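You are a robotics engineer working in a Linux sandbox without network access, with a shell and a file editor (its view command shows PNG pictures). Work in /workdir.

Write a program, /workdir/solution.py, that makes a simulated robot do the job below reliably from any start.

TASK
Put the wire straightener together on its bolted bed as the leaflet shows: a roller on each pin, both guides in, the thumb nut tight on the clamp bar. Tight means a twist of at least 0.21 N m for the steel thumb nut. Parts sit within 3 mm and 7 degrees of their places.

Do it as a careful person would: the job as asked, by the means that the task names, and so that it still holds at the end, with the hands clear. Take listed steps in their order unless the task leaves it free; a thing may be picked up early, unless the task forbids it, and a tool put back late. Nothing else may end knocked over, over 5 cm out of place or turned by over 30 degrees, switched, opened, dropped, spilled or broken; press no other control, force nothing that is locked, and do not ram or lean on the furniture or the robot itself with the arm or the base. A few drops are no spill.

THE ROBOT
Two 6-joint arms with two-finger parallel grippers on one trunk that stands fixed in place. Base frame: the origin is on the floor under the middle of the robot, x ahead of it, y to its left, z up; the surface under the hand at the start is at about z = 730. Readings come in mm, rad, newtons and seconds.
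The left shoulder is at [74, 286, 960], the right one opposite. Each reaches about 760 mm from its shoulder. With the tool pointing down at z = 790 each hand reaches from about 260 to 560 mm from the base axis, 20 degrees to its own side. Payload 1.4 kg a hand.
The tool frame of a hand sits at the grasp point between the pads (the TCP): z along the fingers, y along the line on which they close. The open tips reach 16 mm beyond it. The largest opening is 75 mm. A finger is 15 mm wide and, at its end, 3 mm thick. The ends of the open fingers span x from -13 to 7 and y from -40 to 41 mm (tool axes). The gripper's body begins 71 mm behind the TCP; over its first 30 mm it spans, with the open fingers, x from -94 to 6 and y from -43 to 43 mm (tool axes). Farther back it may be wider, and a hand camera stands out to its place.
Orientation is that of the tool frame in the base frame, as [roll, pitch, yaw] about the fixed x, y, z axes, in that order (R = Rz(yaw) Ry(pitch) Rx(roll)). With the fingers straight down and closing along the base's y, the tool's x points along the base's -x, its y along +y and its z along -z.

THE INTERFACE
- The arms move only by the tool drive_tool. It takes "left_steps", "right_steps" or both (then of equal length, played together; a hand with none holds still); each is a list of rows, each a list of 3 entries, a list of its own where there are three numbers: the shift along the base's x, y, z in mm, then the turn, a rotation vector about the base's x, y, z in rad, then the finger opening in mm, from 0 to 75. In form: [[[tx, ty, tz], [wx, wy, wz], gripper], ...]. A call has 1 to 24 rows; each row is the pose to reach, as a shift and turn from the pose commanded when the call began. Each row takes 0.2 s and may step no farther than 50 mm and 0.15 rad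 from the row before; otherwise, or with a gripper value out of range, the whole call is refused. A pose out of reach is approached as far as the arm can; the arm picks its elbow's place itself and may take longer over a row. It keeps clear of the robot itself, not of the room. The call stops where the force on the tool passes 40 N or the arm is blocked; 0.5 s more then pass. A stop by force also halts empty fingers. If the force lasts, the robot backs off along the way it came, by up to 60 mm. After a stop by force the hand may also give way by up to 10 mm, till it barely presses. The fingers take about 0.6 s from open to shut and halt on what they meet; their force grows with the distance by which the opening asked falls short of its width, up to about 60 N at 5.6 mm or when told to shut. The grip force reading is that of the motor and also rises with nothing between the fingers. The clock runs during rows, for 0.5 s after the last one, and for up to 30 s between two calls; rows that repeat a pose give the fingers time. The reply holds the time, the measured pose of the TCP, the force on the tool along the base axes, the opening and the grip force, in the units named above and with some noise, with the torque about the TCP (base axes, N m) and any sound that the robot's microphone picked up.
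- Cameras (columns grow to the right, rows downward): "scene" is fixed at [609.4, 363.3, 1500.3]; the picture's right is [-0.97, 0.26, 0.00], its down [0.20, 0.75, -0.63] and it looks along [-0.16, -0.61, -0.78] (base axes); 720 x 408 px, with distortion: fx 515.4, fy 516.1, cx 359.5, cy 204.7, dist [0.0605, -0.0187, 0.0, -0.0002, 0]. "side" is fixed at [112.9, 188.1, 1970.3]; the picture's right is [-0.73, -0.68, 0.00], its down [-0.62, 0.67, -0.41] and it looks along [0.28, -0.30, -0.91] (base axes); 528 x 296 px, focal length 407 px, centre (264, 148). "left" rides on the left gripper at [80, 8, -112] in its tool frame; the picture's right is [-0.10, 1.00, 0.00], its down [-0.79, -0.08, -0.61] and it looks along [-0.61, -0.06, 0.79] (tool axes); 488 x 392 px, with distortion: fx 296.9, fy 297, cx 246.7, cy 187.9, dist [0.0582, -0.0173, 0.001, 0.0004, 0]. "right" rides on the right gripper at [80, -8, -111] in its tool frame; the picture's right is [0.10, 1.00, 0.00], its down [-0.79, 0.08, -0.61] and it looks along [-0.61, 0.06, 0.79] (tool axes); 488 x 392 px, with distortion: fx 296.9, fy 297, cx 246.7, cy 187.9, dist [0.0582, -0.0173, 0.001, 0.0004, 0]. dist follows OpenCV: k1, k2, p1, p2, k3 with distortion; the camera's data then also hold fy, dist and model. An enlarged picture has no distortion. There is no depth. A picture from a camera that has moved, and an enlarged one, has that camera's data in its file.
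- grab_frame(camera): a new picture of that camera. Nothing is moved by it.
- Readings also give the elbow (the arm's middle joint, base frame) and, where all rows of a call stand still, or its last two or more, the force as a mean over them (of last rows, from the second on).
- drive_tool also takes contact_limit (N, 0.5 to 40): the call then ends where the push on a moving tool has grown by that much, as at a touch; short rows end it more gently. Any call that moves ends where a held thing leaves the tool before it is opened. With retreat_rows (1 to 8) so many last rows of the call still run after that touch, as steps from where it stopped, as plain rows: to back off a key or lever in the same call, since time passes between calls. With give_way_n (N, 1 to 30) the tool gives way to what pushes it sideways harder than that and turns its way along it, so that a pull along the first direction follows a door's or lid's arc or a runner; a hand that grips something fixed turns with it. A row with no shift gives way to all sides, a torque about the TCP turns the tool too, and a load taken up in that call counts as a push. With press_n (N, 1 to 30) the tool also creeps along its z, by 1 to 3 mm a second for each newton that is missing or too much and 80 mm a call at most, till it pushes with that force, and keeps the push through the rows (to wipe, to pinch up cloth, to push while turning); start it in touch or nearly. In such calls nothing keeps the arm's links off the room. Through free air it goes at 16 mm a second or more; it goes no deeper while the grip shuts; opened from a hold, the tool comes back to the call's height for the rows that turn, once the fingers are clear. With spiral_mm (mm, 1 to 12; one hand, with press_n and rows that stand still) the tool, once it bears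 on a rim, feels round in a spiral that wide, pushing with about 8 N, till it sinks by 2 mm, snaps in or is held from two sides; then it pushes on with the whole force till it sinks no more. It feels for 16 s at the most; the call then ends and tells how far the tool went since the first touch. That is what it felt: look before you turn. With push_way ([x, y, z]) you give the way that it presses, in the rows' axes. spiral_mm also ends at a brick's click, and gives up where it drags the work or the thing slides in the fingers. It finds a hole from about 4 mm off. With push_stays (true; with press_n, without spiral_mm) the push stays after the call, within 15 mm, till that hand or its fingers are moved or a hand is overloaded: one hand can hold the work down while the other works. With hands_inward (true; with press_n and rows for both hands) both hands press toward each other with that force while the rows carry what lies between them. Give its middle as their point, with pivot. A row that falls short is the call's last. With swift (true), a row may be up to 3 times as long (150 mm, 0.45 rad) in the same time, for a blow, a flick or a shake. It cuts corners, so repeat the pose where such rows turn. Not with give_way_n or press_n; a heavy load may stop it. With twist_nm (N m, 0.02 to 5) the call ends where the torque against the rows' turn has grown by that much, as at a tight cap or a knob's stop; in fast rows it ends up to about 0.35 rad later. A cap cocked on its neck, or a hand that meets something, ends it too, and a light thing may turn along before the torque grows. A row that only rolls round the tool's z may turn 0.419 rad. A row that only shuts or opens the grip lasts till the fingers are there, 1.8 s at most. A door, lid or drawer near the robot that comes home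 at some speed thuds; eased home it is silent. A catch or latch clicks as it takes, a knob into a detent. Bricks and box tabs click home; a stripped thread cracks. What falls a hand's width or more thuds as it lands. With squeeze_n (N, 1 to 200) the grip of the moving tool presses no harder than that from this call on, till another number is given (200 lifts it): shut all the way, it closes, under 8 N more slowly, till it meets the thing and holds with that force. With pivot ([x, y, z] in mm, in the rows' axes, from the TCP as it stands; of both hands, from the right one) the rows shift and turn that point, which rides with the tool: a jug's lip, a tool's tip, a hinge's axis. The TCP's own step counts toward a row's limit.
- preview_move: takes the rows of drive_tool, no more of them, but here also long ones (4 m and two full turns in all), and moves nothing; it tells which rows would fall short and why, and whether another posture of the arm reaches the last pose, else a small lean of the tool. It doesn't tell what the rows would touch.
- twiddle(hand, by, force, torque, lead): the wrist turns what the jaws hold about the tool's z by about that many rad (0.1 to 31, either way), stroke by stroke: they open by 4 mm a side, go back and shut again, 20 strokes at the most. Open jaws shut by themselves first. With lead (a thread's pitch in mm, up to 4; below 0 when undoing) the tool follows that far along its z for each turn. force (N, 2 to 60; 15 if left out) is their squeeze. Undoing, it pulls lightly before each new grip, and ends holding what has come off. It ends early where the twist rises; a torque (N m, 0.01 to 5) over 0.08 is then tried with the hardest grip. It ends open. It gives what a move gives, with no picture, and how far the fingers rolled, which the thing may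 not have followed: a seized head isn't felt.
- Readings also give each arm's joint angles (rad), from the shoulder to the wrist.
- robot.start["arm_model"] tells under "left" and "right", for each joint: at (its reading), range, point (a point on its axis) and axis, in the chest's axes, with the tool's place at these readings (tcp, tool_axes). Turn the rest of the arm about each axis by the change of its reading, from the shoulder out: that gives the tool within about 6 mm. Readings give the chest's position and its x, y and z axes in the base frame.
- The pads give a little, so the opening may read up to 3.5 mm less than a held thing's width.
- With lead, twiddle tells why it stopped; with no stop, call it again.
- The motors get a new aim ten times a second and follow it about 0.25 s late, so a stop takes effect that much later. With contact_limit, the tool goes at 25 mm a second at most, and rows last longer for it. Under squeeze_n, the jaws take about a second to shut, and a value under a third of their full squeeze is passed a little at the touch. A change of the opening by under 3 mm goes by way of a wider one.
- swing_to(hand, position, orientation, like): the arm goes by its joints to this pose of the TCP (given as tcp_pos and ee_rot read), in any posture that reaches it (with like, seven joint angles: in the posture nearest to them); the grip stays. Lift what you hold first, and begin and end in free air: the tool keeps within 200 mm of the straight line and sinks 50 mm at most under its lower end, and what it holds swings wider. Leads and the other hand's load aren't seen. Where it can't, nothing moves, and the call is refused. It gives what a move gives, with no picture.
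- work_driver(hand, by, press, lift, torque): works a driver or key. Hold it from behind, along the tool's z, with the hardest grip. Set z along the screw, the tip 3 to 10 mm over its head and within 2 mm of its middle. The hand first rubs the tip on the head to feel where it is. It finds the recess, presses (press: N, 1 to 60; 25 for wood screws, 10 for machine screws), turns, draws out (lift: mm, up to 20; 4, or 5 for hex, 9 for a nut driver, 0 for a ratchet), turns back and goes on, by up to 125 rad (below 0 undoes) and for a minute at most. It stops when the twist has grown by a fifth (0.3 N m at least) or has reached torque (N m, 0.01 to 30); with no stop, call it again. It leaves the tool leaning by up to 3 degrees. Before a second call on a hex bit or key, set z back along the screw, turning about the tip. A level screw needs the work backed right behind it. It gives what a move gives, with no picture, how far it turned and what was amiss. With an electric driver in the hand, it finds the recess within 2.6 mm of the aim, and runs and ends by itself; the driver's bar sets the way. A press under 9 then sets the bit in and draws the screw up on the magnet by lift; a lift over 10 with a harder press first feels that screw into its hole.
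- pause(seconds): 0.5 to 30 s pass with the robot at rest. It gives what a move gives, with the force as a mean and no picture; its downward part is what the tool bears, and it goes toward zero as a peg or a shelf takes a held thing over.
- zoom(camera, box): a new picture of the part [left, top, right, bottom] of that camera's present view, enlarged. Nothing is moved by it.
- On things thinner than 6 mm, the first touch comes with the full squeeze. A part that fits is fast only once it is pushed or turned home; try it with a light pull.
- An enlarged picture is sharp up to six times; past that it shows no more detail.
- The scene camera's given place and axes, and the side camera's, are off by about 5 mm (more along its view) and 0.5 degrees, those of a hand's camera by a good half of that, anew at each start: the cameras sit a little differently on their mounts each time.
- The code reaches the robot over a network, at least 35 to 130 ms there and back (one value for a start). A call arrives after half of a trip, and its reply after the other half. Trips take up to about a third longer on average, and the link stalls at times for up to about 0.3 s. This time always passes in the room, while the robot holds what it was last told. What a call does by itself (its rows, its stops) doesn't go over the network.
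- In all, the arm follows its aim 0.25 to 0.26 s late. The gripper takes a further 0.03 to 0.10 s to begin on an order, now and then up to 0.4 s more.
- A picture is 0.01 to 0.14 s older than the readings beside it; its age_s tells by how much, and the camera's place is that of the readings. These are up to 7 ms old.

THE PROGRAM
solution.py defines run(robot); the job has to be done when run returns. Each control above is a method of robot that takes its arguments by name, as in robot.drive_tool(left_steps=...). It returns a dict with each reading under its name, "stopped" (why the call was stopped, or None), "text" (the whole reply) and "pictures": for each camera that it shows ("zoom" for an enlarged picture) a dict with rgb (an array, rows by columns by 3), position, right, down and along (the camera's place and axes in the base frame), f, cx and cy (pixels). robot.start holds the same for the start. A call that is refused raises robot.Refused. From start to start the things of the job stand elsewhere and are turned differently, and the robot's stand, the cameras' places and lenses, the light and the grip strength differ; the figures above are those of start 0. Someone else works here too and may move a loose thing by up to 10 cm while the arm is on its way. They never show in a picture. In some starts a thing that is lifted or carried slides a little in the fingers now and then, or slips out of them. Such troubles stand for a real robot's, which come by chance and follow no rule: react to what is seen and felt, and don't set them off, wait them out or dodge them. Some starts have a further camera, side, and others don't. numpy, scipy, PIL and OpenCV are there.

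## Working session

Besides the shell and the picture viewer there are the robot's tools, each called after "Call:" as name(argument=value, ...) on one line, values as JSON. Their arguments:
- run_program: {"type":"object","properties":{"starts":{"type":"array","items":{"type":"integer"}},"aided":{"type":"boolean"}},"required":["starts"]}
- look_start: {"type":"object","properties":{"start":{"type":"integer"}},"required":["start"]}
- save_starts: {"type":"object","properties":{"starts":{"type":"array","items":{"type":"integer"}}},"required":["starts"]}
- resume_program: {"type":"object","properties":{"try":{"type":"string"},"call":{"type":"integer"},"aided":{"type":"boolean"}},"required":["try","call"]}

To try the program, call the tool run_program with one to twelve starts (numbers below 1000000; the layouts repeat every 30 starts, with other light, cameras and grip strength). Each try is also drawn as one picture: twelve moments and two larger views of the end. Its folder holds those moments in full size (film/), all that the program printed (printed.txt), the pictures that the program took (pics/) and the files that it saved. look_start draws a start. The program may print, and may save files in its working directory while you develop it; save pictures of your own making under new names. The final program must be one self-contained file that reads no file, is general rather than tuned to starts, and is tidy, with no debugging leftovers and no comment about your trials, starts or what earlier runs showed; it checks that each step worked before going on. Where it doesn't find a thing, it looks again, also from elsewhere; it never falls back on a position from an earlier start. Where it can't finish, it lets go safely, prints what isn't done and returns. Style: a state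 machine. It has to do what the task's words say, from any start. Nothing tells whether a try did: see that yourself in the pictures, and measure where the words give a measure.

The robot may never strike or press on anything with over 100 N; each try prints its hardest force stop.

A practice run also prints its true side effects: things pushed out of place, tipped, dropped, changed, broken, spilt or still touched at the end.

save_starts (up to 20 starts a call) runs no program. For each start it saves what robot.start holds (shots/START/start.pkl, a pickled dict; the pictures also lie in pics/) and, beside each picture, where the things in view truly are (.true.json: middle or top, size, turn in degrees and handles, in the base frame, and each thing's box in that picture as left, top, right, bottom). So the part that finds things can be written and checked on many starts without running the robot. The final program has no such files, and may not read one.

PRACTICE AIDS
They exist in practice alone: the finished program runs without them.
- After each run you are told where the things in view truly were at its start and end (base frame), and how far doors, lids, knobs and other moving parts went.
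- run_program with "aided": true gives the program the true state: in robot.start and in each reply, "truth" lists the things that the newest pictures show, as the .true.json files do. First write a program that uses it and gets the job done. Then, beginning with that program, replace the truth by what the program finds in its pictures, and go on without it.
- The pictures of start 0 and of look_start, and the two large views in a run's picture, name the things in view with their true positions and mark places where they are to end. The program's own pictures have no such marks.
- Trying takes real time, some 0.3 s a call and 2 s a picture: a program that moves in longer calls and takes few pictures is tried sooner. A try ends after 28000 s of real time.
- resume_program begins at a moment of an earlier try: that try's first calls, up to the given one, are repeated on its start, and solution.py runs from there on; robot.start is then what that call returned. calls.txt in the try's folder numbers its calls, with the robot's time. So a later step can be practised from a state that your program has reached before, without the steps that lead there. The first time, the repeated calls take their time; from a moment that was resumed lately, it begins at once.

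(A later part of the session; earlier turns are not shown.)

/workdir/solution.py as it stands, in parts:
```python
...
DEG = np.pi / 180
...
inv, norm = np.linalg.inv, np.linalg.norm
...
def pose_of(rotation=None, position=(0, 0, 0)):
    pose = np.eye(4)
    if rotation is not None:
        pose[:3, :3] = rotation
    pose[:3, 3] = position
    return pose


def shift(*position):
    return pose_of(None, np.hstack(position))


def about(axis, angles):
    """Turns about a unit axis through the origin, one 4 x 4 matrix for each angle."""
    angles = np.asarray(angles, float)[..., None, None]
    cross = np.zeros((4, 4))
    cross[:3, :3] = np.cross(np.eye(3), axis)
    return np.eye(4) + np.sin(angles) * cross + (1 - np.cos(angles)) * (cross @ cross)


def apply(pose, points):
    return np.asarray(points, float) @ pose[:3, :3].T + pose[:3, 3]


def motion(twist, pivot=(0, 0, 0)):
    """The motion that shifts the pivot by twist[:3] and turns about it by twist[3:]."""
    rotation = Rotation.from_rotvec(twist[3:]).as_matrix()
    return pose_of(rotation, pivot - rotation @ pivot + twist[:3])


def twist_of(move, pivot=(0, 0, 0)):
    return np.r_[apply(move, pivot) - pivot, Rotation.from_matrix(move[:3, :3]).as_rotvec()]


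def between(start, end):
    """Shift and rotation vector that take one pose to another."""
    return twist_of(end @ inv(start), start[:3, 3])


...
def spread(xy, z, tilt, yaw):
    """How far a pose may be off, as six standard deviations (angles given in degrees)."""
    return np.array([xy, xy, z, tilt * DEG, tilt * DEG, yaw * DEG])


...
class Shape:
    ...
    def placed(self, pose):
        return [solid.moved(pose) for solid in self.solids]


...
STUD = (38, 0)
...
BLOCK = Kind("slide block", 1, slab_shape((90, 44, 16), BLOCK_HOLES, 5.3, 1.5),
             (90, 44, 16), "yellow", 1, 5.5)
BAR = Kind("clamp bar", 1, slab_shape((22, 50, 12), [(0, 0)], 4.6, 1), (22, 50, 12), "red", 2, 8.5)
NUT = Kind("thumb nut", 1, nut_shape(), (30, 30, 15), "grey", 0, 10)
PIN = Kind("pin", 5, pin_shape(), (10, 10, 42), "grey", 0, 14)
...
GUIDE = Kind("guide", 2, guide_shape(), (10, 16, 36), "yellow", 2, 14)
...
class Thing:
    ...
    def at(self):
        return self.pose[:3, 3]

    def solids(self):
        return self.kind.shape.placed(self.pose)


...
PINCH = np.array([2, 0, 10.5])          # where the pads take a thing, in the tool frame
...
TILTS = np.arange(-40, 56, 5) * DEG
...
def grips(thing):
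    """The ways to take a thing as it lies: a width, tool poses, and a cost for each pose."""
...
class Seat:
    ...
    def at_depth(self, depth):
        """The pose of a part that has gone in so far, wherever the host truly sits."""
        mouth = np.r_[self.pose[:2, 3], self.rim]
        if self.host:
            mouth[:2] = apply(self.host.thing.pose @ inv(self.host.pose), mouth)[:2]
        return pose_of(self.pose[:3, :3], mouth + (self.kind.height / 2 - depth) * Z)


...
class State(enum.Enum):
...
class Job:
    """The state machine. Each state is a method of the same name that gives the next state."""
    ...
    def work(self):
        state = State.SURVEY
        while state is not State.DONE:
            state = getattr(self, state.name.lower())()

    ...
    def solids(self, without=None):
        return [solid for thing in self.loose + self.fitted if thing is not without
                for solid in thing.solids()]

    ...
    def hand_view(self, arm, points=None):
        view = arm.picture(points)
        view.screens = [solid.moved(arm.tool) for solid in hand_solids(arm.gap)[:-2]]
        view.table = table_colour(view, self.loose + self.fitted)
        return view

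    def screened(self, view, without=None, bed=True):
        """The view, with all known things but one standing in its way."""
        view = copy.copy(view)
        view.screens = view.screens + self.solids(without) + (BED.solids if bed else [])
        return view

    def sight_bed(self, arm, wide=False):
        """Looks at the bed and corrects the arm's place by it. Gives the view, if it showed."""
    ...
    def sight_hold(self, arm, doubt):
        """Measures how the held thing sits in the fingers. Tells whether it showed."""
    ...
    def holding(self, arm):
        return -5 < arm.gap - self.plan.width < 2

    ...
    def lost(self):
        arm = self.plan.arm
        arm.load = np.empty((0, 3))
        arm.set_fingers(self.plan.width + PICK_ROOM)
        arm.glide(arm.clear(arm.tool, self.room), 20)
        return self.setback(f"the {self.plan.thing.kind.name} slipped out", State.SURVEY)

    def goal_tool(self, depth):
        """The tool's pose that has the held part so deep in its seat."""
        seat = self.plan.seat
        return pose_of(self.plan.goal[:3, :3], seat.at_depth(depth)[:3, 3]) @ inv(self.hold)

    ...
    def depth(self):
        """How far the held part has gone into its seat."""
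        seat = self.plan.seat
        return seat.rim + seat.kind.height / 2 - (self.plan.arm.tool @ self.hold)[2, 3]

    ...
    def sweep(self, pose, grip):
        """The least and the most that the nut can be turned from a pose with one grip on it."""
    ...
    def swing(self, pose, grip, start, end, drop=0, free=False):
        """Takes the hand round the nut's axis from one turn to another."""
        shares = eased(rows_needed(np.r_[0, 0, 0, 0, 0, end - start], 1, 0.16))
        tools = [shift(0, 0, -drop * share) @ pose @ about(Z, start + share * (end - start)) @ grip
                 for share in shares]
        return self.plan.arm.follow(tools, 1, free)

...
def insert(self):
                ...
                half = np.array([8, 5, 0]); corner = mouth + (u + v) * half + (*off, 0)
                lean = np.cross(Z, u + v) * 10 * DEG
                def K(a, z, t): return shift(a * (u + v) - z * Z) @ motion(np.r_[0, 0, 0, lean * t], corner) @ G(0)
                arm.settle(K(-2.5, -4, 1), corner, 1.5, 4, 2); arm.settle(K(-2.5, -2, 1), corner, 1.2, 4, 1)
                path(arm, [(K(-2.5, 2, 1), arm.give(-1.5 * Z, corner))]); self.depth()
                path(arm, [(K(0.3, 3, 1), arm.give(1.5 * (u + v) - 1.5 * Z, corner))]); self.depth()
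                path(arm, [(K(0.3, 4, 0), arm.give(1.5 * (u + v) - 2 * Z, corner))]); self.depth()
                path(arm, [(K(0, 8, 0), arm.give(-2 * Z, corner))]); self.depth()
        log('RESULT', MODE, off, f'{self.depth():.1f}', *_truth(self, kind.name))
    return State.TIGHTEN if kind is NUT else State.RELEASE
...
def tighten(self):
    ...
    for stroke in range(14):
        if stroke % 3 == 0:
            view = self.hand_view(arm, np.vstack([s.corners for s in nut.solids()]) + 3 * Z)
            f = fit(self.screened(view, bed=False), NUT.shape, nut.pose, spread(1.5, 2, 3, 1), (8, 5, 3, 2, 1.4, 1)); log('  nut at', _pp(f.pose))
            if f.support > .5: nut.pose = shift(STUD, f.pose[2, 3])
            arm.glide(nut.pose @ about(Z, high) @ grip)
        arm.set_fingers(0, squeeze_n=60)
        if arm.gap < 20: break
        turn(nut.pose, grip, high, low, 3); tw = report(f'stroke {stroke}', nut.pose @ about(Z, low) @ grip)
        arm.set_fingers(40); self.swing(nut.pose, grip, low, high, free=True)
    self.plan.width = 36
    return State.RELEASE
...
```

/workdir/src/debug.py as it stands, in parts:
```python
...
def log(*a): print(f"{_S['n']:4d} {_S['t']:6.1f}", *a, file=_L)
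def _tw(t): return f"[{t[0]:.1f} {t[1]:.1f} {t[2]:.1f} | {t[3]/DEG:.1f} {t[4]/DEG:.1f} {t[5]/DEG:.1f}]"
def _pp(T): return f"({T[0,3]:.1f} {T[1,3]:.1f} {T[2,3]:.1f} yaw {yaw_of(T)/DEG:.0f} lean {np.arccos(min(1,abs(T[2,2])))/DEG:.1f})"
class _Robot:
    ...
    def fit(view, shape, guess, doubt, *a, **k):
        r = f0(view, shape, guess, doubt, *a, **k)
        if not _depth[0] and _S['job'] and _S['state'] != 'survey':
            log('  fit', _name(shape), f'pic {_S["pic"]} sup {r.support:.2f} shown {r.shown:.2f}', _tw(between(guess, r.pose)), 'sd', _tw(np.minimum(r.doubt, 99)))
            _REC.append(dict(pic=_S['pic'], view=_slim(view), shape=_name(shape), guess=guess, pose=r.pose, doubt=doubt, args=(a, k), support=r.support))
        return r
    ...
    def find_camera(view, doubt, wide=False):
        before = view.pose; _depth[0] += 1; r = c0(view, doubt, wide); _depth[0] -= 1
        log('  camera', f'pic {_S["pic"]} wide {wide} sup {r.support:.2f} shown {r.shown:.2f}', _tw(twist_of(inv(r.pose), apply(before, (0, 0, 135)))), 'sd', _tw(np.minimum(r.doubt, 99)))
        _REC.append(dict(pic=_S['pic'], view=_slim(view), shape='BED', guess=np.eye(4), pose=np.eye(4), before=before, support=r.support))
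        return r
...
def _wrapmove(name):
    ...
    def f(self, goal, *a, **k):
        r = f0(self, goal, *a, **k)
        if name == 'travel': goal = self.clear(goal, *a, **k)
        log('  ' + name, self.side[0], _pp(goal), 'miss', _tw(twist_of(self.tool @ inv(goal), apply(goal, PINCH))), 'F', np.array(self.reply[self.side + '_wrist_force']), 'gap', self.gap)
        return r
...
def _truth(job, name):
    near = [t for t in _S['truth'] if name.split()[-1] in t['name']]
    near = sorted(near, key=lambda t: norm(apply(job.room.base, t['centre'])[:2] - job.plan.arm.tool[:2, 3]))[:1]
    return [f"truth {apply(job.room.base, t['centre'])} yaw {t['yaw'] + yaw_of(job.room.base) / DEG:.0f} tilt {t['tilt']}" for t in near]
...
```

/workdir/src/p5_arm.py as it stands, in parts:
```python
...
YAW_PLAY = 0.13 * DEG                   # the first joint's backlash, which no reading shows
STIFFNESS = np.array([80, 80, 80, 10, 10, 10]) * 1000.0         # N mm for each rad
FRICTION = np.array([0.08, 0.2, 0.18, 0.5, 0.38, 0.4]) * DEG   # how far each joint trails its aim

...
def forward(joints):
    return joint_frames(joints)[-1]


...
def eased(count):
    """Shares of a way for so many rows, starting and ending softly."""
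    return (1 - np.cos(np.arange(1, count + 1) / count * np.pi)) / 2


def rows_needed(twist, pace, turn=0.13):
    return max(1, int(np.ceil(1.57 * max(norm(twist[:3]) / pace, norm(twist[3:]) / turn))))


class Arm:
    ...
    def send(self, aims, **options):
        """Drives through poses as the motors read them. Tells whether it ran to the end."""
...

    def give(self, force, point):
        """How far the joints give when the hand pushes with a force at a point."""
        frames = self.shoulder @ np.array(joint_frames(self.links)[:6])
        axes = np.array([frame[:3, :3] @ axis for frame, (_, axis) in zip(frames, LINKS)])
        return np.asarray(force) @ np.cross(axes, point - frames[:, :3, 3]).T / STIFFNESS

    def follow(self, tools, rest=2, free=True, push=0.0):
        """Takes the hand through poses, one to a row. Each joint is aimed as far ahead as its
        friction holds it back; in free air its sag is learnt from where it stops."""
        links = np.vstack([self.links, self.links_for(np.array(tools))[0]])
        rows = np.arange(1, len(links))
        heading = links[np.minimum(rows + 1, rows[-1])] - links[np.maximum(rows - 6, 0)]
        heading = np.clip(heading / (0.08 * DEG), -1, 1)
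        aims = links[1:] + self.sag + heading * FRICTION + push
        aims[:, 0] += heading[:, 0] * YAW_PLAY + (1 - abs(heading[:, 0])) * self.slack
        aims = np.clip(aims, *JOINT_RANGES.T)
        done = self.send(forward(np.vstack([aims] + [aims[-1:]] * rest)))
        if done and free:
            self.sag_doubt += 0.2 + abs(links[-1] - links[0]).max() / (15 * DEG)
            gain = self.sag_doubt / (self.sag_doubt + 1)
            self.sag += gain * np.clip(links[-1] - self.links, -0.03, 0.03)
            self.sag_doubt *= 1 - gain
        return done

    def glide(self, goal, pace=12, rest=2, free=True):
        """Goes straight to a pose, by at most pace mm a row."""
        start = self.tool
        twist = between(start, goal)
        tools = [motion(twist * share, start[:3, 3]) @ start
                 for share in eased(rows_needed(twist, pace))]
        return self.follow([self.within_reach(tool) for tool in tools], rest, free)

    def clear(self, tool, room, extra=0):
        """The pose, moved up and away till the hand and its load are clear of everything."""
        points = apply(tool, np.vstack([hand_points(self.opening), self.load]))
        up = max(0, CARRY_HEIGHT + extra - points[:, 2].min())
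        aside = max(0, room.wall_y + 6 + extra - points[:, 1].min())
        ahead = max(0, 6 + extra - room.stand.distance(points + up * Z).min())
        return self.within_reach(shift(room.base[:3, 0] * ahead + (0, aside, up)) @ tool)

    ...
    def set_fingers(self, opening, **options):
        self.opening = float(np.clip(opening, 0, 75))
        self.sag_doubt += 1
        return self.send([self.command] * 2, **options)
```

View /tmp/a.png

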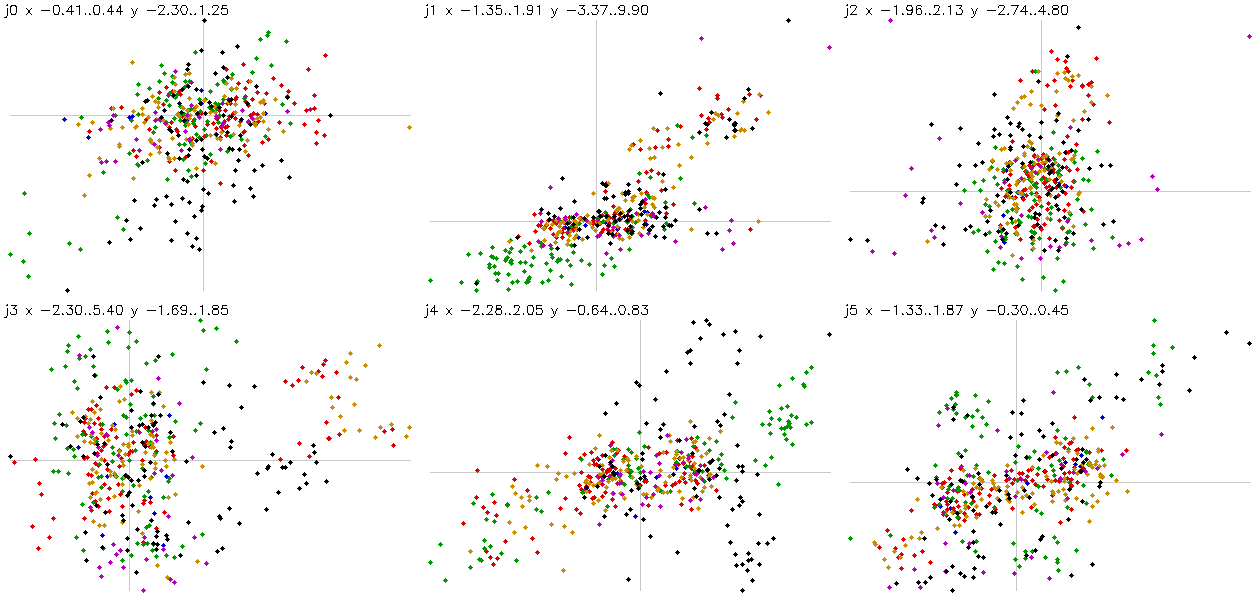

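```bash
cd /workdir/src; python3 - <<'E'
s=open('p5_arm.py').read()
s=s.replace('''STIFFNESS = np.array([80, 80, 80, 10, 10, 10]) * 1000.0         # N mm for each rad
''','')
a=s.index('    def give(self');b=s.index('    def follow(self')
s=s[:a]+s[b:]
s=s.replace("def follow(self, tools, rest=2, free=True, push=0.0):","def follow(self, tools, rest=2, free=True, **options):").replace(" + push","")
s=s.replace("done = self.send(forward(np.vstack([aims] + [aims[-1:]] * rest)))","done = self.send(forward(np.vstack([aims] + [aims[-1:]] * rest)), **options)")
s=s.replace('''    def clear(self, tool, room''','''    def trace(self, poses, pace=2.5, turn=0.06):
        """Goes slowly from pose to pose, in touch with the work."""
        tools = []
        for start, end in zip(poses, poses[1:]):
            twist = between(start, end)
            count = int(max(norm(twist[:3]) / pace, norm(twist[3:]) / turn, 1)) + 1
            tools += [motion(twist * (i + 1) / count, start[:3, 3]) @ start for i in range(count)]
        return self.follow(tools, free=False)

    def clear(self, tool, room''')
open('p5_arm.py','w').write(s)
E
cat > /tmp/exp.py <<'E'
START = int(os.getcwd().split('start')[-1])
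OFFS = [(0, 0), (2, 0), (0, 2), (-2, 0), (0, -2), (1.5, 1.5), (-1.5, -1.5), (0, 0)]
def prepare(job):
    S = job.seats
    job.seats = S[:3] if START in (0, 17, 4) else S[-2:-1] if START in (2, 3, 11) else [S[5], S[10]]
    if START in (12, 5): job.seats += S[-1:]
ENTRY = {
 'block': ((10, 0), [(-3,-4,-3,1), (-3,-4,4,1), (-3,2.5,4.5,1), (-3,1,13,.75), (3.5,0,13,.75)]),
 'guide': ((10, 10), [(-3.5,-3,-3,1), (-3.5,-3,2.5,1), (3,3,3.5,1), (2,2,5,0), (0,0,9,0)]),
 'pin': ((12, 0), [(-2.5,0,-3,1), (-2.5,0,2.5,1), (3.5,0,3.5,1), (2,0,5,0), (0,0,9,0)]),
 'ring': ((12, 0), [(2.5,0,-3,1), (2.5,0,2.5,1), (-3.5,0,3.5,1), (-2,0,5,0), (0,0,7,0)]),
 'D': ((0, 0), [(0,0,-3,1), (0,0,3,1), (0,0,7,0)]),
 'W': ((0, 0), [(0,0,-3,1), (0,0,2,1), (3,0,2,1), (0,3,2.5,1), (-3,0,2.5,1), (0,-3,3,1), (2,0,3,1), (0,0,7,0)]),
}
def way(self, mode):
    seat = self.plan.seat; kind = seat.kind; tool = self.goal_tool(0)
    u = tool[:3, 0] * (1, 1, 0); u /= norm(u)
    if kind.turns: u = max([X, -X, Y, -Y], key=lambda a: a @ u)
    v = -X if kind is BLOCK else np.cross(Z, u)
    corner = seat.at_depth(kind.height / 2)[:3, 3] + {BLOCK: 45 * u + 22 * v, GUIDE: (u + v) * (8, 5, 0)}.get(kind, 5 * u)
    lean, steps = ENTRY[mode if mode != 'T' else {BLOCK: 'block', GUIDE: 'guide', PIN: 'pin'}.get(kind, 'ring')]
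    turn = np.cross(Z, lean[0] * u + lean[1] * v) * DEG
    return [motion(np.r_[a * u + b * v - z * Z, turn * t], corner) @ tool for a, b, z, t in steps]
def seen_depth(self):
    arm = self.plan.arm; view = self.screened(self.hand_view(arm), bed=False); kind = self.plan.seat.kind
    view.screens += kind.shape.placed(arm.tool @ self.hold)
    f = find_camera(view, spread(3, 3, 1, 1)); P = view.pose @ inv(arm.mount) @ self.hold
    off = apply(P, (0, 0, -kind.height / 2 * np.sign(P[2, 2])))[:2] - self.plan.seat.at_depth(0)[:2, 3]
    return f'seen {self.plan.seat.rim + kind.height / 2 - P[2, 3]:.1f} {off} sup {f.support:.2f}'
def insert(self):
    arm, seat = self.plan.arm, self.plan.seat; kind = seat.kind
    if seat not in self.seats: return _insert(self)
    trials = [(m, o) for o in OFFS for m in ('T' if kind is BLOCK else 'DT' if kind is BAR else 'DWT')] if kind is not NUT else []
    if kind is GUIDE and START in (12, 5): trials = []
    for i, (mode, off) in enumerate(trials + [('T', (0, 0))] * 4):
        arm.glide(self.goal_tool(-8), 8)
        arm.glide(shift(0, 0, 10) @ way(self, mode)[0], 8)
        self.sight_bed(arm)
        if not self.holding(arm): return self.lost()
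        if i % 3 == 0: self.sight_hold(arm, np.r_[1, 0.5, 1, np.array([1, 3, 3]) * DEG])
        poses = [shift(off, 0) @ p for p in way(self, mode)]
        arm.glide(shift(0, 0, 5) @ poses[0], 4); arm.glide(poses[0], 4)
        miss = twist_of(arm.tool @ inv(poses[0]), seat.at_depth(kind.height / 2)[:3, 3])
        arm.trace(poses)
        P = arm.tool @ self.hold
        log('RESULT', kind.name.split()[-1], mode, off, miss[:3], f'{self.depth():.1f}', seen_depth(self), *_truth(self, kind.name))
        if i >= len(trials) and self.depth() > 5: break
    if kind is NUT: return State.TIGHTEN
    if kind is BAR:
        axis = np.r_[STUD, 0]
        arm.trace([self.goal_tool(7)] + [motion(np.r_[0, 0, 0, Z * a * DEG], axis) @ self.goal_tool(d) for a, d in ((0, 17), (0, 21.5), (5, 22), (-5, 23), (3, 24), (0, 25), (0, 28))], 3.5)
        log('RESULT lugs', f'{self.depth():.1f}', seen_depth(self), *_truth(self, kind.name))
    elif kind is not BLOCK:
        arm.glide(self.goal_tool(seat.depth + 2), 5, free=False); log('RESULT home', f'{self.depth():.1f}', seen_depth(self), *_truth(self, kind.name))
    return State.RELEASE
_insert = Job.insert; Job.insert = insert
def tighten(self):
    arm = self.plan.arm
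    def report(tag, aim):
        tw = twist_of(arm.tool @ inv(aim), apply(aim, PINCH)); F = np.array(arm.reply[arm.side + '_wrist_force'])
        mz = arm.reply[arm.side + '_moment'][2] + np.cross(arm.tool[:3, 3] - np.r_[STUD, 0], apply(pose_of(self.room.base[:3, :3]), F))[2] / 1000
        log('  NUT', tag, _tw(tw), 'F', F, f'Mz {mz:.2f}', 'gap', arm.gap, *_truth(self, 'nut'))
        return tw
    def turn(pose, grip, a, b, pace=0.2, **k):
        shares = eased(rows_needed(np.r_[0, 0, 0, 0, 0, b - a], 1, pace))
        tools = [shift(0, 0, 1.25 * share * (b - a) / 2 / np.pi) @ pose @ about(Z, a + share * (b - a)) @ grip for share in shares]
        return arm.follow(tools, 2, False, **k)
    pose = pose_of(self.plan.goal[:3, :3], self.plan.seat.at_depth(8.5)[:3, 3]); grip = inv(self.hold)
    arm.glide(pose @ grip, 3, free=False)
    low, high = self.sweep(pose, grip); log('  sweep', low / DEG, high / DEG)
    turn(pose, grip, 0, low); report('first', pose @ about(Z, low) @ grip); log(seen_depth(self))
    arm.set_fingers(40); arm.load = np.empty((0, 3))
    nut = Thing(NUT, shift(STUD, 53)); width, tools, _ = next(grips(nut)); best = None
    toward = np.arctan2(*(np.array(STUD) - arm.shoulder[:2, 3])[::-1])
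    for tool in tools[:len(TILTS)]:
        g = about(Z, toward) @ inv(nut.pose) @ tool; a, b = self.sweep(shift(STUD, 45.5), g)
        if best is None or b - a > best[2] - best[1] + 12 * DEG: best = g, a, b
    grip, low, high = best; log('  sweep', low / DEG, high / DEG, _pp(grip))
    arm.glide(shift(0, 0, 16) @ arm.tool); arm.glide(shift(0, 0, 16) @ nut.pose @ about(Z, high) @ grip); self.sight_bed(arm); arm.glide(nut.pose @ about(Z, high) @ grip)
    tight = 0
    for stroke in range(32):
        if stroke % 4 == 0 or nut.at[2] < 46.6:
            self.sight_bed(arm)
            view = self.hand_view(arm, np.vstack([s.corners for s in nut.solids()]) + 3 * Z)
            f = fit(self.screened(view, bed=False), NUT.shape, nut.pose, spread(1.5, 2, 1, 1), (8, 5, 3, 2, 1.4, 1)); log('  nut at', _pp(f.pose), f'{nut.at[2]:.1f}')
            if f.support > .5: nut.pose = shift(STUD, f.pose[2, 3])
        arm.set_fingers(0, squeeze_n=60)
        if arm.gap < 20: break
        if nut.at[2] > 46.6:
            turn(nut.pose, grip, high, low); tw = report(f'stroke {stroke}', nut.pose @ about(Z, low) @ grip)
        else:
            a = high
            while a > low + 0.01 and tight < (8 if START == 0 else 4):
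                b = max(low, a - (3 if tight else 12) * DEG); ok = turn(nut.pose, grip, a, b, 0.06); tw = report(f'step {b / DEG:.0f}', nut.pose @ about(Z, b) @ grip); a = b
                tight += tight > 0 or tw[5] > 2.5 * DEG
            if tight >= (8 if START == 0 else 4): break
        nut.pose = shift(0, 0, 1.25 * (low - high) / 2 / np.pi) @ nut.pose
        arm.set_fingers(40); self.swing(nut.pose, grip, low, high, free=True)
    self.plan.width = 34
    return State.RELEASE
Job.tighten = tighten
E
cat p[0-9]*.py debug.py /tmp/exp.py > ../solution.py; python3 -c "import ast;ast.parse(open('../solution.py').read())"
```

```text
(no output)
```

Call:
run_program(starts=[0,17,4,2,11,12,5], aided=true)

```text
start 0: the program ran to its end; ended at 508 s after 358 calls; force stops 0; side effects: none; picture: runs/017_start0/film.png
truly, at the start (base frame, mm): slide block middle [392.0, -102.0, 738.0], turned -67.0 degrees; axle pin middle [362.0, -192.0, 763.0], turned -91.0 degrees; grooved roller middle [326.0, 96.0, 737.0], turned -173.0 degrees; axle pin middle [400.0, -193.0, 763.0], turned -91.0 degrees; grooved roller middle [299.0, -147.0, 737.0], turned 178.0 degrees; axle pin middle [438.0, -193.0, 763.0], turned -91.0 degrees; grooved roller middle [429.0, -295.0, 737.0], turned 151.0 degrees; axle pin middle [476.0, -194.0, 763.0], turned -91.0 degrees; grooved roller middle [316.0, -381.0, 737.0], turned -77.0 degrees; axle pin middle [514.0, -195.0, 763.0], turned -91.0 degrees; grooved roller middle [450.0, -358.0, 737.0], turned -98.0 degrees; wire guide middle [249.0, -284.0, 748.0], turned 70.0 degrees; wire guide middle [595.0, 54.0, 748.0], turned -50.0 degrees; clamp bar middle [593.0, -180.0, 736.0], turned -46.0 degrees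; steel thumb nut middle [603.0, -267.0, 737.0], turned 159.0 degrees; pin rack middle [438.0, -193.0, 743.0], turned -91.0 degrees
truly, at the end (base frame, mm): slide block middle [525.0, -24.0, 759.0], turned -88.0 degrees; axle pin middle [362.0, -192.0, 763.0], turned -91.0 degrees; grooved roller middle [326.0, 96.0, 737.0], turned -173.0 degrees; axle pin middle [400.0, -193.0, 763.0], turned -91.0 degrees; grooved roller middle [299.0, -147.0, 737.0], turned 178.0 degrees; axle pin middle [438.0, -193.0, 763.0], turned -91.0 degrees; grooved roller middle [429.0, -295.0, 737.0], turned 151.0 degrees; axle pin middle [476.0, -194.0, 763.0], turned -91.0 degrees; grooved roller middle [316.0, -381.0, 737.0], turned -77.0 degrees; axle pin middle [514.0, -195.0, 763.0], turned -91.0 degrees; grooved roller middle [450.0, -358.0, 737.0], turned -98.0 degrees; wire guide middle [249.0, -284.0, 748.0], turned 70.0 degrees; wire guide middle [595.0, 54.0, 748.0], turned -50.0 degrees; clamp bar middle [607.0, -21.0, 749.0], turned -92.0 degrees; steel thumb nut middle [562.0, -5.0, 771.0], turned 129.0 degrees; copper reel middle [390.0, 295.0, 740.0], turned -90.0 degrees
truly, parts that move: brown reel box right front ear turns from 90 (shut) to 0 (open) degrees: -0 at the start, -0 to -0 on the way, -0 at the end
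Setback: the slide block does not sit right
Setback: the clamp bar does not sit right
Setback: the thumb nut does not sit right

start 17: the program ran to its end; ended at 727 s after 446 calls; force stops 0; side effects: none; picture: runs/017_start17/film.png
truly, at the start (base frame, mm): slide block middle [334.0, 85.0, 738.0], turned -49.0 degrees; axle pin middle [362.0, -217.0, 763.0], turned -111.0 degrees; grooved roller middle [286.0, -200.0, 737.0], turned 5.0 degrees; axle pin middle [397.0, -231.0, 763.0], turned -111.0 degrees; grooved roller middle [615.0, -171.0, 737.0], turned -59.0 degrees; axle pin middle [433.0, -244.0, 763.0], turned -111.0 degrees; grooved roller middle [672.0, -317.0, 737.0], turned -105.0 degrees; axle pin middle [468.0, -258.0, 763.0], turned -111.0 degrees; grooved roller middle [240.0, -320.0, 737.0], turned 34.0 degrees; axle pin middle [504.0, -272.0, 763.0], turned -111.0 degrees; grooved roller middle [479.0, -429.0, 737.0], turned -82.0 degrees; wire guide middle [363.0, -70.0, 748.0], turned -88.0 degrees; wire guide middle [400.0, -47.0, 748.0], turned 125.0 degrees; clamp bar middle [339.0, -411.0, 736.0], turned 112.0 degrees; steel thumb nut middle [320.0, -110.0, 737.0], turned 19.0 degrees; pin rack middle [433.0, -244.0, 743.0], turned -111.0 degrees
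truly, at the end (base frame, mm): slide block middle [522.0, -70.0, 748.0], turned -90.0 degrees; axle pin middle [362.0, -217.0, 763.0], turned -111.0 degrees; grooved roller middle [286.0, -200.0, 737.0], turned 5.0 degrees; axle pin middle [397.0, -231.0, 763.0], turned -111.0 degrees; grooved roller middle [615.0, -171.0, 737.0], turned -59.0 degrees; axle pin middle [433.0, -244.0, 763.0], turned -111.0 degrees; grooved roller middle [672.0, -317.0, 737.0], turned -105.0 degrees; axle pin middle [468.0, -258.0, 763.0], turned -111.0 degrees; grooved roller middle [240.0, -320.0, 737.0], turned 34.0 degrees; axle pin middle [504.0, -272.0, 763.0], turned -111.0 degrees; grooved roller middle [479.0, -429.0, 737.0], turned -82.0 degrees; wire guide middle [363.0, -70.0, 748.0], turned -88.0 degrees; wire guide middle [400.0, -47.0, 748.0], turned 125.0 degrees; clamp bar middle [601.0, -73.0, 752.0], turned 110.0 degrees; steel thumb nut middle [558.0, -70.0, 775.0], turned 61.0 degrees; brown reel box right front ear middle [325.0, 363.0, 731.0], turned to -0.0 degrees (shut 90.0, open 0.0)
truly, parts that move: brown reel box right front ear turns from 90 (shut) to 0 (open) degrees: -0 at the start, -0 to -0 on the way, -0 at the end
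Setback: the clamp bar does not sit right

start 4: the program ran to its end; ended at 184 s after 126 calls; force stops 0; side effects: none; picture: runs/017_start4/film.png
truly, at the start (base frame, mm): slide block middle [407.0, 108.0, 738.0], turned 15.0 degrees; axle pin middle [403.0, -234.0, 763.0], turned -90.0 degrees; grooved roller middle [342.0, -182.0, 737.0], turned 84.0 degrees; axle pin middle [441.0, -234.0, 763.0], turned -90.0 degrees; grooved roller middle [361.0, -322.0, 737.0], turned -6.0 degrees; axle pin middle [479.0, -234.0, 763.0], turned -90.0 degrees; grooved roller middle [320.0, -460.0, 737.0], turned 103.0 degrees; axle pin middle [517.0, -234.0, 763.0], turned -90.0 degrees; grooved roller middle [505.0, -435.0, 737.0], turned 124.0 degrees; axle pin middle [555.0, -235.0, 763.0], turned -90.0 degrees; grooved roller middle [542.0, -324.0, 737.0], turned -121.0 degrees; wire guide middle [531.0, 133.0, 748.0], turned -103.0 degrees; wire guide middle [368.0, -380.0, 748.0], turned 149.0 degrees; clamp bar middle [344.0, -33.0, 736.0], turned -95.0 degrees; steel thumb nut middle [621.0, -323.0, 737.0], turned 172.0 degrees; pin rack middle [479.0, -234.0, 743.0], turned -90.0 degrees
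truly, at the end (base frame, mm): slide block middle [521.0, -72.0, 759.0], turned -96.0 degrees; axle pin middle [403.0, -234.0, 763.0], turned -90.0 degrees; grooved roller middle [342.0, -182.0, 737.0], turned 84.0 degrees; axle pin middle [441.0, -234.0, 763.0], turned -90.0 degrees; grooved roller middle [361.0, -322.0, 737.0], turned -6.0 degrees; axle pin middle [479.0, -234.0, 763.0], turned -90.0 degrees; grooved roller middle [320.0, -460.0, 737.0], turned 103.0 degrees; axle pin middle [517.0, -234.0, 763.0], turned -90.0 degrees; grooved roller middle [505.0, -435.0, 737.0], turned 124.0 degrees; axle pin middle [555.0, -235.0, 763.0], turned -90.0 degrees; grooved roller middle [542.0, -324.0, 737.0], turned -121.0 degrees; wire guide middle [531.0, 133.0, 748.0], turned -103.0 degrees; wire guide middle [368.0, -380.0, 748.0], turned 149.0 degrees; clamp bar middle [344.0, -33.0, 736.0], turned -95.0 degrees; steel thumb nut middle [621.0, -323.0, 737.0], turned 172.0 degrees; brown reel box inner wall middle [268.0, 480.0, 731.0], turned to -0.0 degrees (shut 90.0, open 0.0)
truly, parts that move: brown reel box inner wall turns from 90 (shut) to 0 (open) degrees: -0 at the start, -0 to -0 on the way, -0 at the end; brown reel box wall top turns from 90 (shut) to 0 (open) degrees: -0 at the start, -0 to -0 on the way, -0 at the end
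Setback: the slide block slipped out
Setback: no slide block is in sight and in reach
Setback: no slide block is in sight and in reach
Setback: no slide block is in sight and in reach

start 2: the program ran to its end; ended at 348 s after 246 calls; force stops 0; side effects: none; picture: runs/017_start2/film.png
truly, at the start (base frame, mm): slide block middle [325.0, -9.0, 738.0], turned -78.0 degrees; axle pin middle [388.0, -186.0, 763.0], turned -90.0 degrees; grooved roller middle [307.0, -199.0, 737.0], turned 133.0 degrees; axle pin middle [426.0, -186.0, 763.0], turned -90.0 degrees; grooved roller middle [398.0, -336.0, 737.0], turned -20.0 degrees; axle pin middle [464.0, -186.0, 763.0], turned -90.0 degrees; grooved roller middle [441.0, -255.0, 737.0], turned -21.0 degrees; axle pin middle [502.0, -186.0, 763.0], turned -90.0 degrees; grooved roller middle [347.0, -273.0, 737.0], turned -13.0 degrees; axle pin middle [540.0, -186.0, 763.0], turned -90.0 degrees; grooved roller middle [557.0, -298.0, 737.0], turned -91.0 degrees; wire guide middle [277.0, -263.0, 748.0], turned -95.0 degrees; wire guide middle [462.0, -331.0, 748.0], turned -43.0 degrees; clamp bar middle [466.0, -390.0, 736.0], turned 137.0 degrees; steel thumb nut middle [394.0, -84.0, 737.0], turned 53.0 degrees; pin rack middle [464.0, -186.0, 743.0], turned -90.0 degrees
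truly, at the end (base frame, mm): slide block middle [325.0, -9.0, 738.0], turned -78.0 degrees; axle pin middle [388.0, -186.0, 763.0], turned -90.0 degrees; grooved roller middle [307.0, -199.0, 737.0], turned 133.0 degrees; axle pin middle [426.0, -186.0, 763.0], turned -90.0 degrees; grooved roller middle [398.0, -336.0, 737.0], turned -20.0 degrees; axle pin middle [464.0, -186.0, 763.0], turned -90.0 degrees; grooved roller middle [441.0, -255.0, 737.0], turned -21.0 degrees; axle pin middle [502.0, -186.0, 763.0], turned -90.0 degrees; grooved roller middle [347.0, -273.0, 737.0], turned -13.0 degrees; axle pin middle [540.0, -186.0, 763.0], turned -90.0 degrees; grooved roller middle [557.0, -298.0, 737.0], turned -91.0 degrees; wire guide middle [277.0, -263.0, 748.0], turned -95.0 degrees; wire guide middle [505.0, -115.0, 774.0], turned -90.0 degrees; clamp bar middle [466.0, -390.0, 736.0], turned 137.0 degrees; steel thumb nut middle [394.0, -84.0, 737.0], turned 53.0 degrees; copper reel middle [390.0, 295.0, 740.0], turned -90.0 degrees
Setback: the guide does not sit right

start 11: the program ran to its end; ended at 345 s after 246 calls; force stops 0; side effects: none; picture: runs/017_start11/film.png
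truly, at the start (base frame, mm): slide block middle [339.0, 132.0, 738.0], turned -46.0 degrees; axle pin middle [330.0, -245.0, 763.0], turned -71.0 degrees; grooved roller middle [588.0, -102.0, 737.0], turned 91.0 degrees; axle pin middle [366.0, -233.0, 763.0], turned -71.0 degrees; grooved roller middle [549.0, -225.0, 737.0], turned 159.0 degrees; axle pin middle [402.0, -221.0, 763.0], turned -71.0 degrees; grooved roller middle [460.0, -382.0, 737.0], turned 148.0 degrees; axle pin middle [438.0, -209.0, 763.0], turned -71.0 degrees; grooved roller middle [497.0, -324.0, 737.0], turned 174.0 degrees; axle pin middle [474.0, -196.0, 763.0], turned -71.0 degrees; grooved roller middle [331.0, 1.0, 737.0], turned 174.0 degrees; wire guide middle [300.0, -335.0, 748.0], turned -165.0 degrees; wire guide middle [401.0, -340.0, 748.0], turned 78.0 degrees; clamp bar middle [320.0, -421.0, 736.0], turned -12.0 degrees; steel thumb nut middle [354.0, -359.0, 737.0], turned 18.0 degrees; pin rack middle [402.0, -221.0, 743.0], turned -71.0 degrees
truly, at the end (base frame, mm): slide block middle [339.0, 132.0, 738.0], turned -46.0 degrees; axle pin middle [330.0, -245.0, 763.0], turned -71.0 degrees; grooved roller middle [588.0, -102.0, 737.0], turned 91.0 degrees; axle pin middle [366.0, -233.0, 763.0], turned -71.0 degrees; grooved roller middle [549.0, -225.0, 737.0], turned 159.0 degrees; axle pin middle [402.0, -221.0, 763.0], turned -71.0 degrees; grooved roller middle [460.0, -382.0, 737.0], turned 148.0 degrees; axle pin middle [438.0, -209.0, 763.0], turned -71.0 degrees; grooved roller middle [497.0, -324.0, 737.0], turned 174.0 degrees; axle pin middle [474.0, -196.0, 763.0], turned -71.0 degrees; grooved roller middle [331.0, 1.0, 737.0], turned 174.0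 degrees; wire guide middle [300.0, -335.0, 748.0], turned -165.0 degrees; wire guide middle [454.0, -115.0, 774.0], turned 89.0 degrees; clamp bar middle [320.0, -421.0, 736.0], turned -12.0 degrees; steel thumb nut middle [354.0, -359.0, 737.0], turned 18.0 degrees; copper reel middle [340.0, 295.0, 740.0], turned -90.0 degrees
Setback: the guide does not sit right

start 12: the program ran to its end; ended at 723 s after 528 calls; force stops 0; side effects: none; picture: runs/017_start12/film.png
truly, at the start (base frame, mm): slide block middle [375.0, 178.0, 738.0], turned 58.0 degrees; axle pin middle [396.0, -214.0, 763.0], turned -78.0 degrees; grooved roller middle [493.0, -343.0, 737.0], turned -82.0 degrees; axle pin middle [433.0, -206.0, 763.0], turned -78.0 degrees; grooved roller middle [426.0, -308.0, 737.0], turned -90.0 degrees; axle pin middle [470.0, -198.0, 763.0], turned -78.0 degrees; grooved roller middle [373.0, 35.0, 737.0], turned 16.0 degrees; axle pin middle [507.0, -190.0, 763.0], turned -78.0 degrees; grooved roller middle [306.0, -336.0, 737.0], turned -134.0 degrees; axle pin middle [544.0, -182.0, 763.0], turned -78.0 degrees; grooved roller middle [618.0, -132.0, 737.0], turned -92.0 degrees; wire guide middle [400.0, -55.0, 748.0], turned 37.0 degrees; wire guide middle [258.0, 64.0, 748.0], turned -44.0 degrees; clamp bar middle [378.0, -401.0, 736.0], turned 133.0 degrees; steel thumb nut middle [598.0, -320.0, 737.0], turned 83.0 degrees; pin rack middle [470.0, -198.0, 743.0], turned -78.0 degrees
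truly, at the end (base frame, mm): slide block middle [375.0, 178.0, 738.0], turned 58.0 degrees; axle pin middle [396.0, -214.0, 763.0], turned -78.0 degrees; grooved roller middle [493.0, -343.0, 737.0], turned -82.0 degrees; axle pin middle [433.0, -206.0, 763.0], turned -78.0 degrees; grooved roller middle [426.0, -308.0, 737.0], turned -90.0 degrees; axle pin middle [529.0, -16.0, 745.0], turned 137.0 degrees; grooved roller middle [484.0, -21.0, 763.0], turned -11.0 degrees; axle pin middle [507.0, -190.0, 763.0], turned -78.0 degrees; grooved roller middle [306.0, -336.0, 737.0], turned -134.0 degrees; axle pin middle [544.0, -182.0, 763.0], turned -78.0 degrees; grooved roller middle [618.0, -132.0, 737.0], turned -92.0 degrees; wire guide middle [499.0, 79.0, 758.0], turned 90.0 degrees; wire guide middle [258.0, 64.0, 748.0], turned -44.0 degrees; clamp bar middle [378.0, -401.0, 736.0], turned 133.0 degrees; steel thumb nut middle [598.0, -320.0, 737.0], turned 83.0 degrees; copper reel middle [390.0, 295.0, 740.0], turned -90.0 degrees
Setback: the pin does not sit right
Setback: the roller slipped out
Setback: the roller does not sit right

start 5: the program ran to its end; ended at 676 s after 508 calls; force stops 0; side effects: none; picture: runs/017_start5/film.png
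truly, at the start (base frame, mm): slide block middle [510.0, 170.0, 738.0], turned -74.0 degrees; axle pin middle [429.0, -280.0, 763.0], turned -56.0 degrees; grooved roller middle [346.0, -279.0, 737.0], turned 42.0 degrees; axle pin middle [461.0, -259.0, 763.0], turned -56.0 degrees; grooved roller middle [648.0, -247.0, 737.0], turned -171.0 degrees; axle pin middle [492.0, -238.0, 763.0], turned -56.0 degrees; grooved roller middle [433.0, -75.0, 737.0], turned -127.0 degrees; axle pin middle [524.0, -217.0, 763.0], turned -56.0 degrees; grooved roller middle [643.0, -325.0, 737.0], turned -32.0 degrees; axle pin middle [555.0, -196.0, 763.0], turned -56.0 degrees; grooved roller middle [426.0, -401.0, 737.0], turned -54.0 degrees; wire guide middle [292.0, -322.0, 748.0], turned 59.0 degrees; wire guide middle [499.0, -19.0, 748.0], turned -1.0 degrees; clamp bar middle [755.0, -255.0, 736.0], turned 100.0 degrees; steel thumb nut middle [318.0, -219.0, 737.0], turned 138.0 degrees; pin rack middle [492.0, -238.0, 743.0], turned -56.0 degrees
truly, at the end (base frame, mm): slide block middle [510.0, 170.0, 738.0], turned -74.0 degrees; axle pin middle [429.0, -280.0, 763.0], turned -56.0 degrees; grooved roller middle [346.0, -279.0, 737.0], turned 42.0 degrees; axle pin middle [461.0, -259.0, 763.0], turned -56.0 degrees; grooved roller middle [648.0, -247.0, 737.0], turned -171.0 degrees; axle pin middle [492.0, -238.0, 763.0], turned -56.0 degrees; grooved roller middle [540.0, -19.0, 763.0], turned -127.0 degrees; axle pin middle [524.0, -217.0, 763.0], turned -56.0 degrees; grooved roller middle [643.0, -325.0, 737.0], turned -32.0 degrees; axle pin middle [580.0, -29.0, 745.0], turned -36.0 degrees; grooved roller middle [426.0, -401.0, 737.0], turned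 -54.0 degrees; wire guide middle [292.0, -322.0, 748.0], turned 59.0 degrees; wire guide middle [521.0, 67.0, 756.0], turned -84.0 degrees; clamp bar middle [755.0, -255.0, 736.0], turned 100.0 degrees; steel thumb nut middle [318.0, -219.0, 737.0], turned 138.0 degrees; copper reel middle [440.0, 295.0, 740.0], turned -90.0 degrees
Setback: the pin does not sit right
Setback: the roller does not sit right
Setback: the guide does not sit right
```

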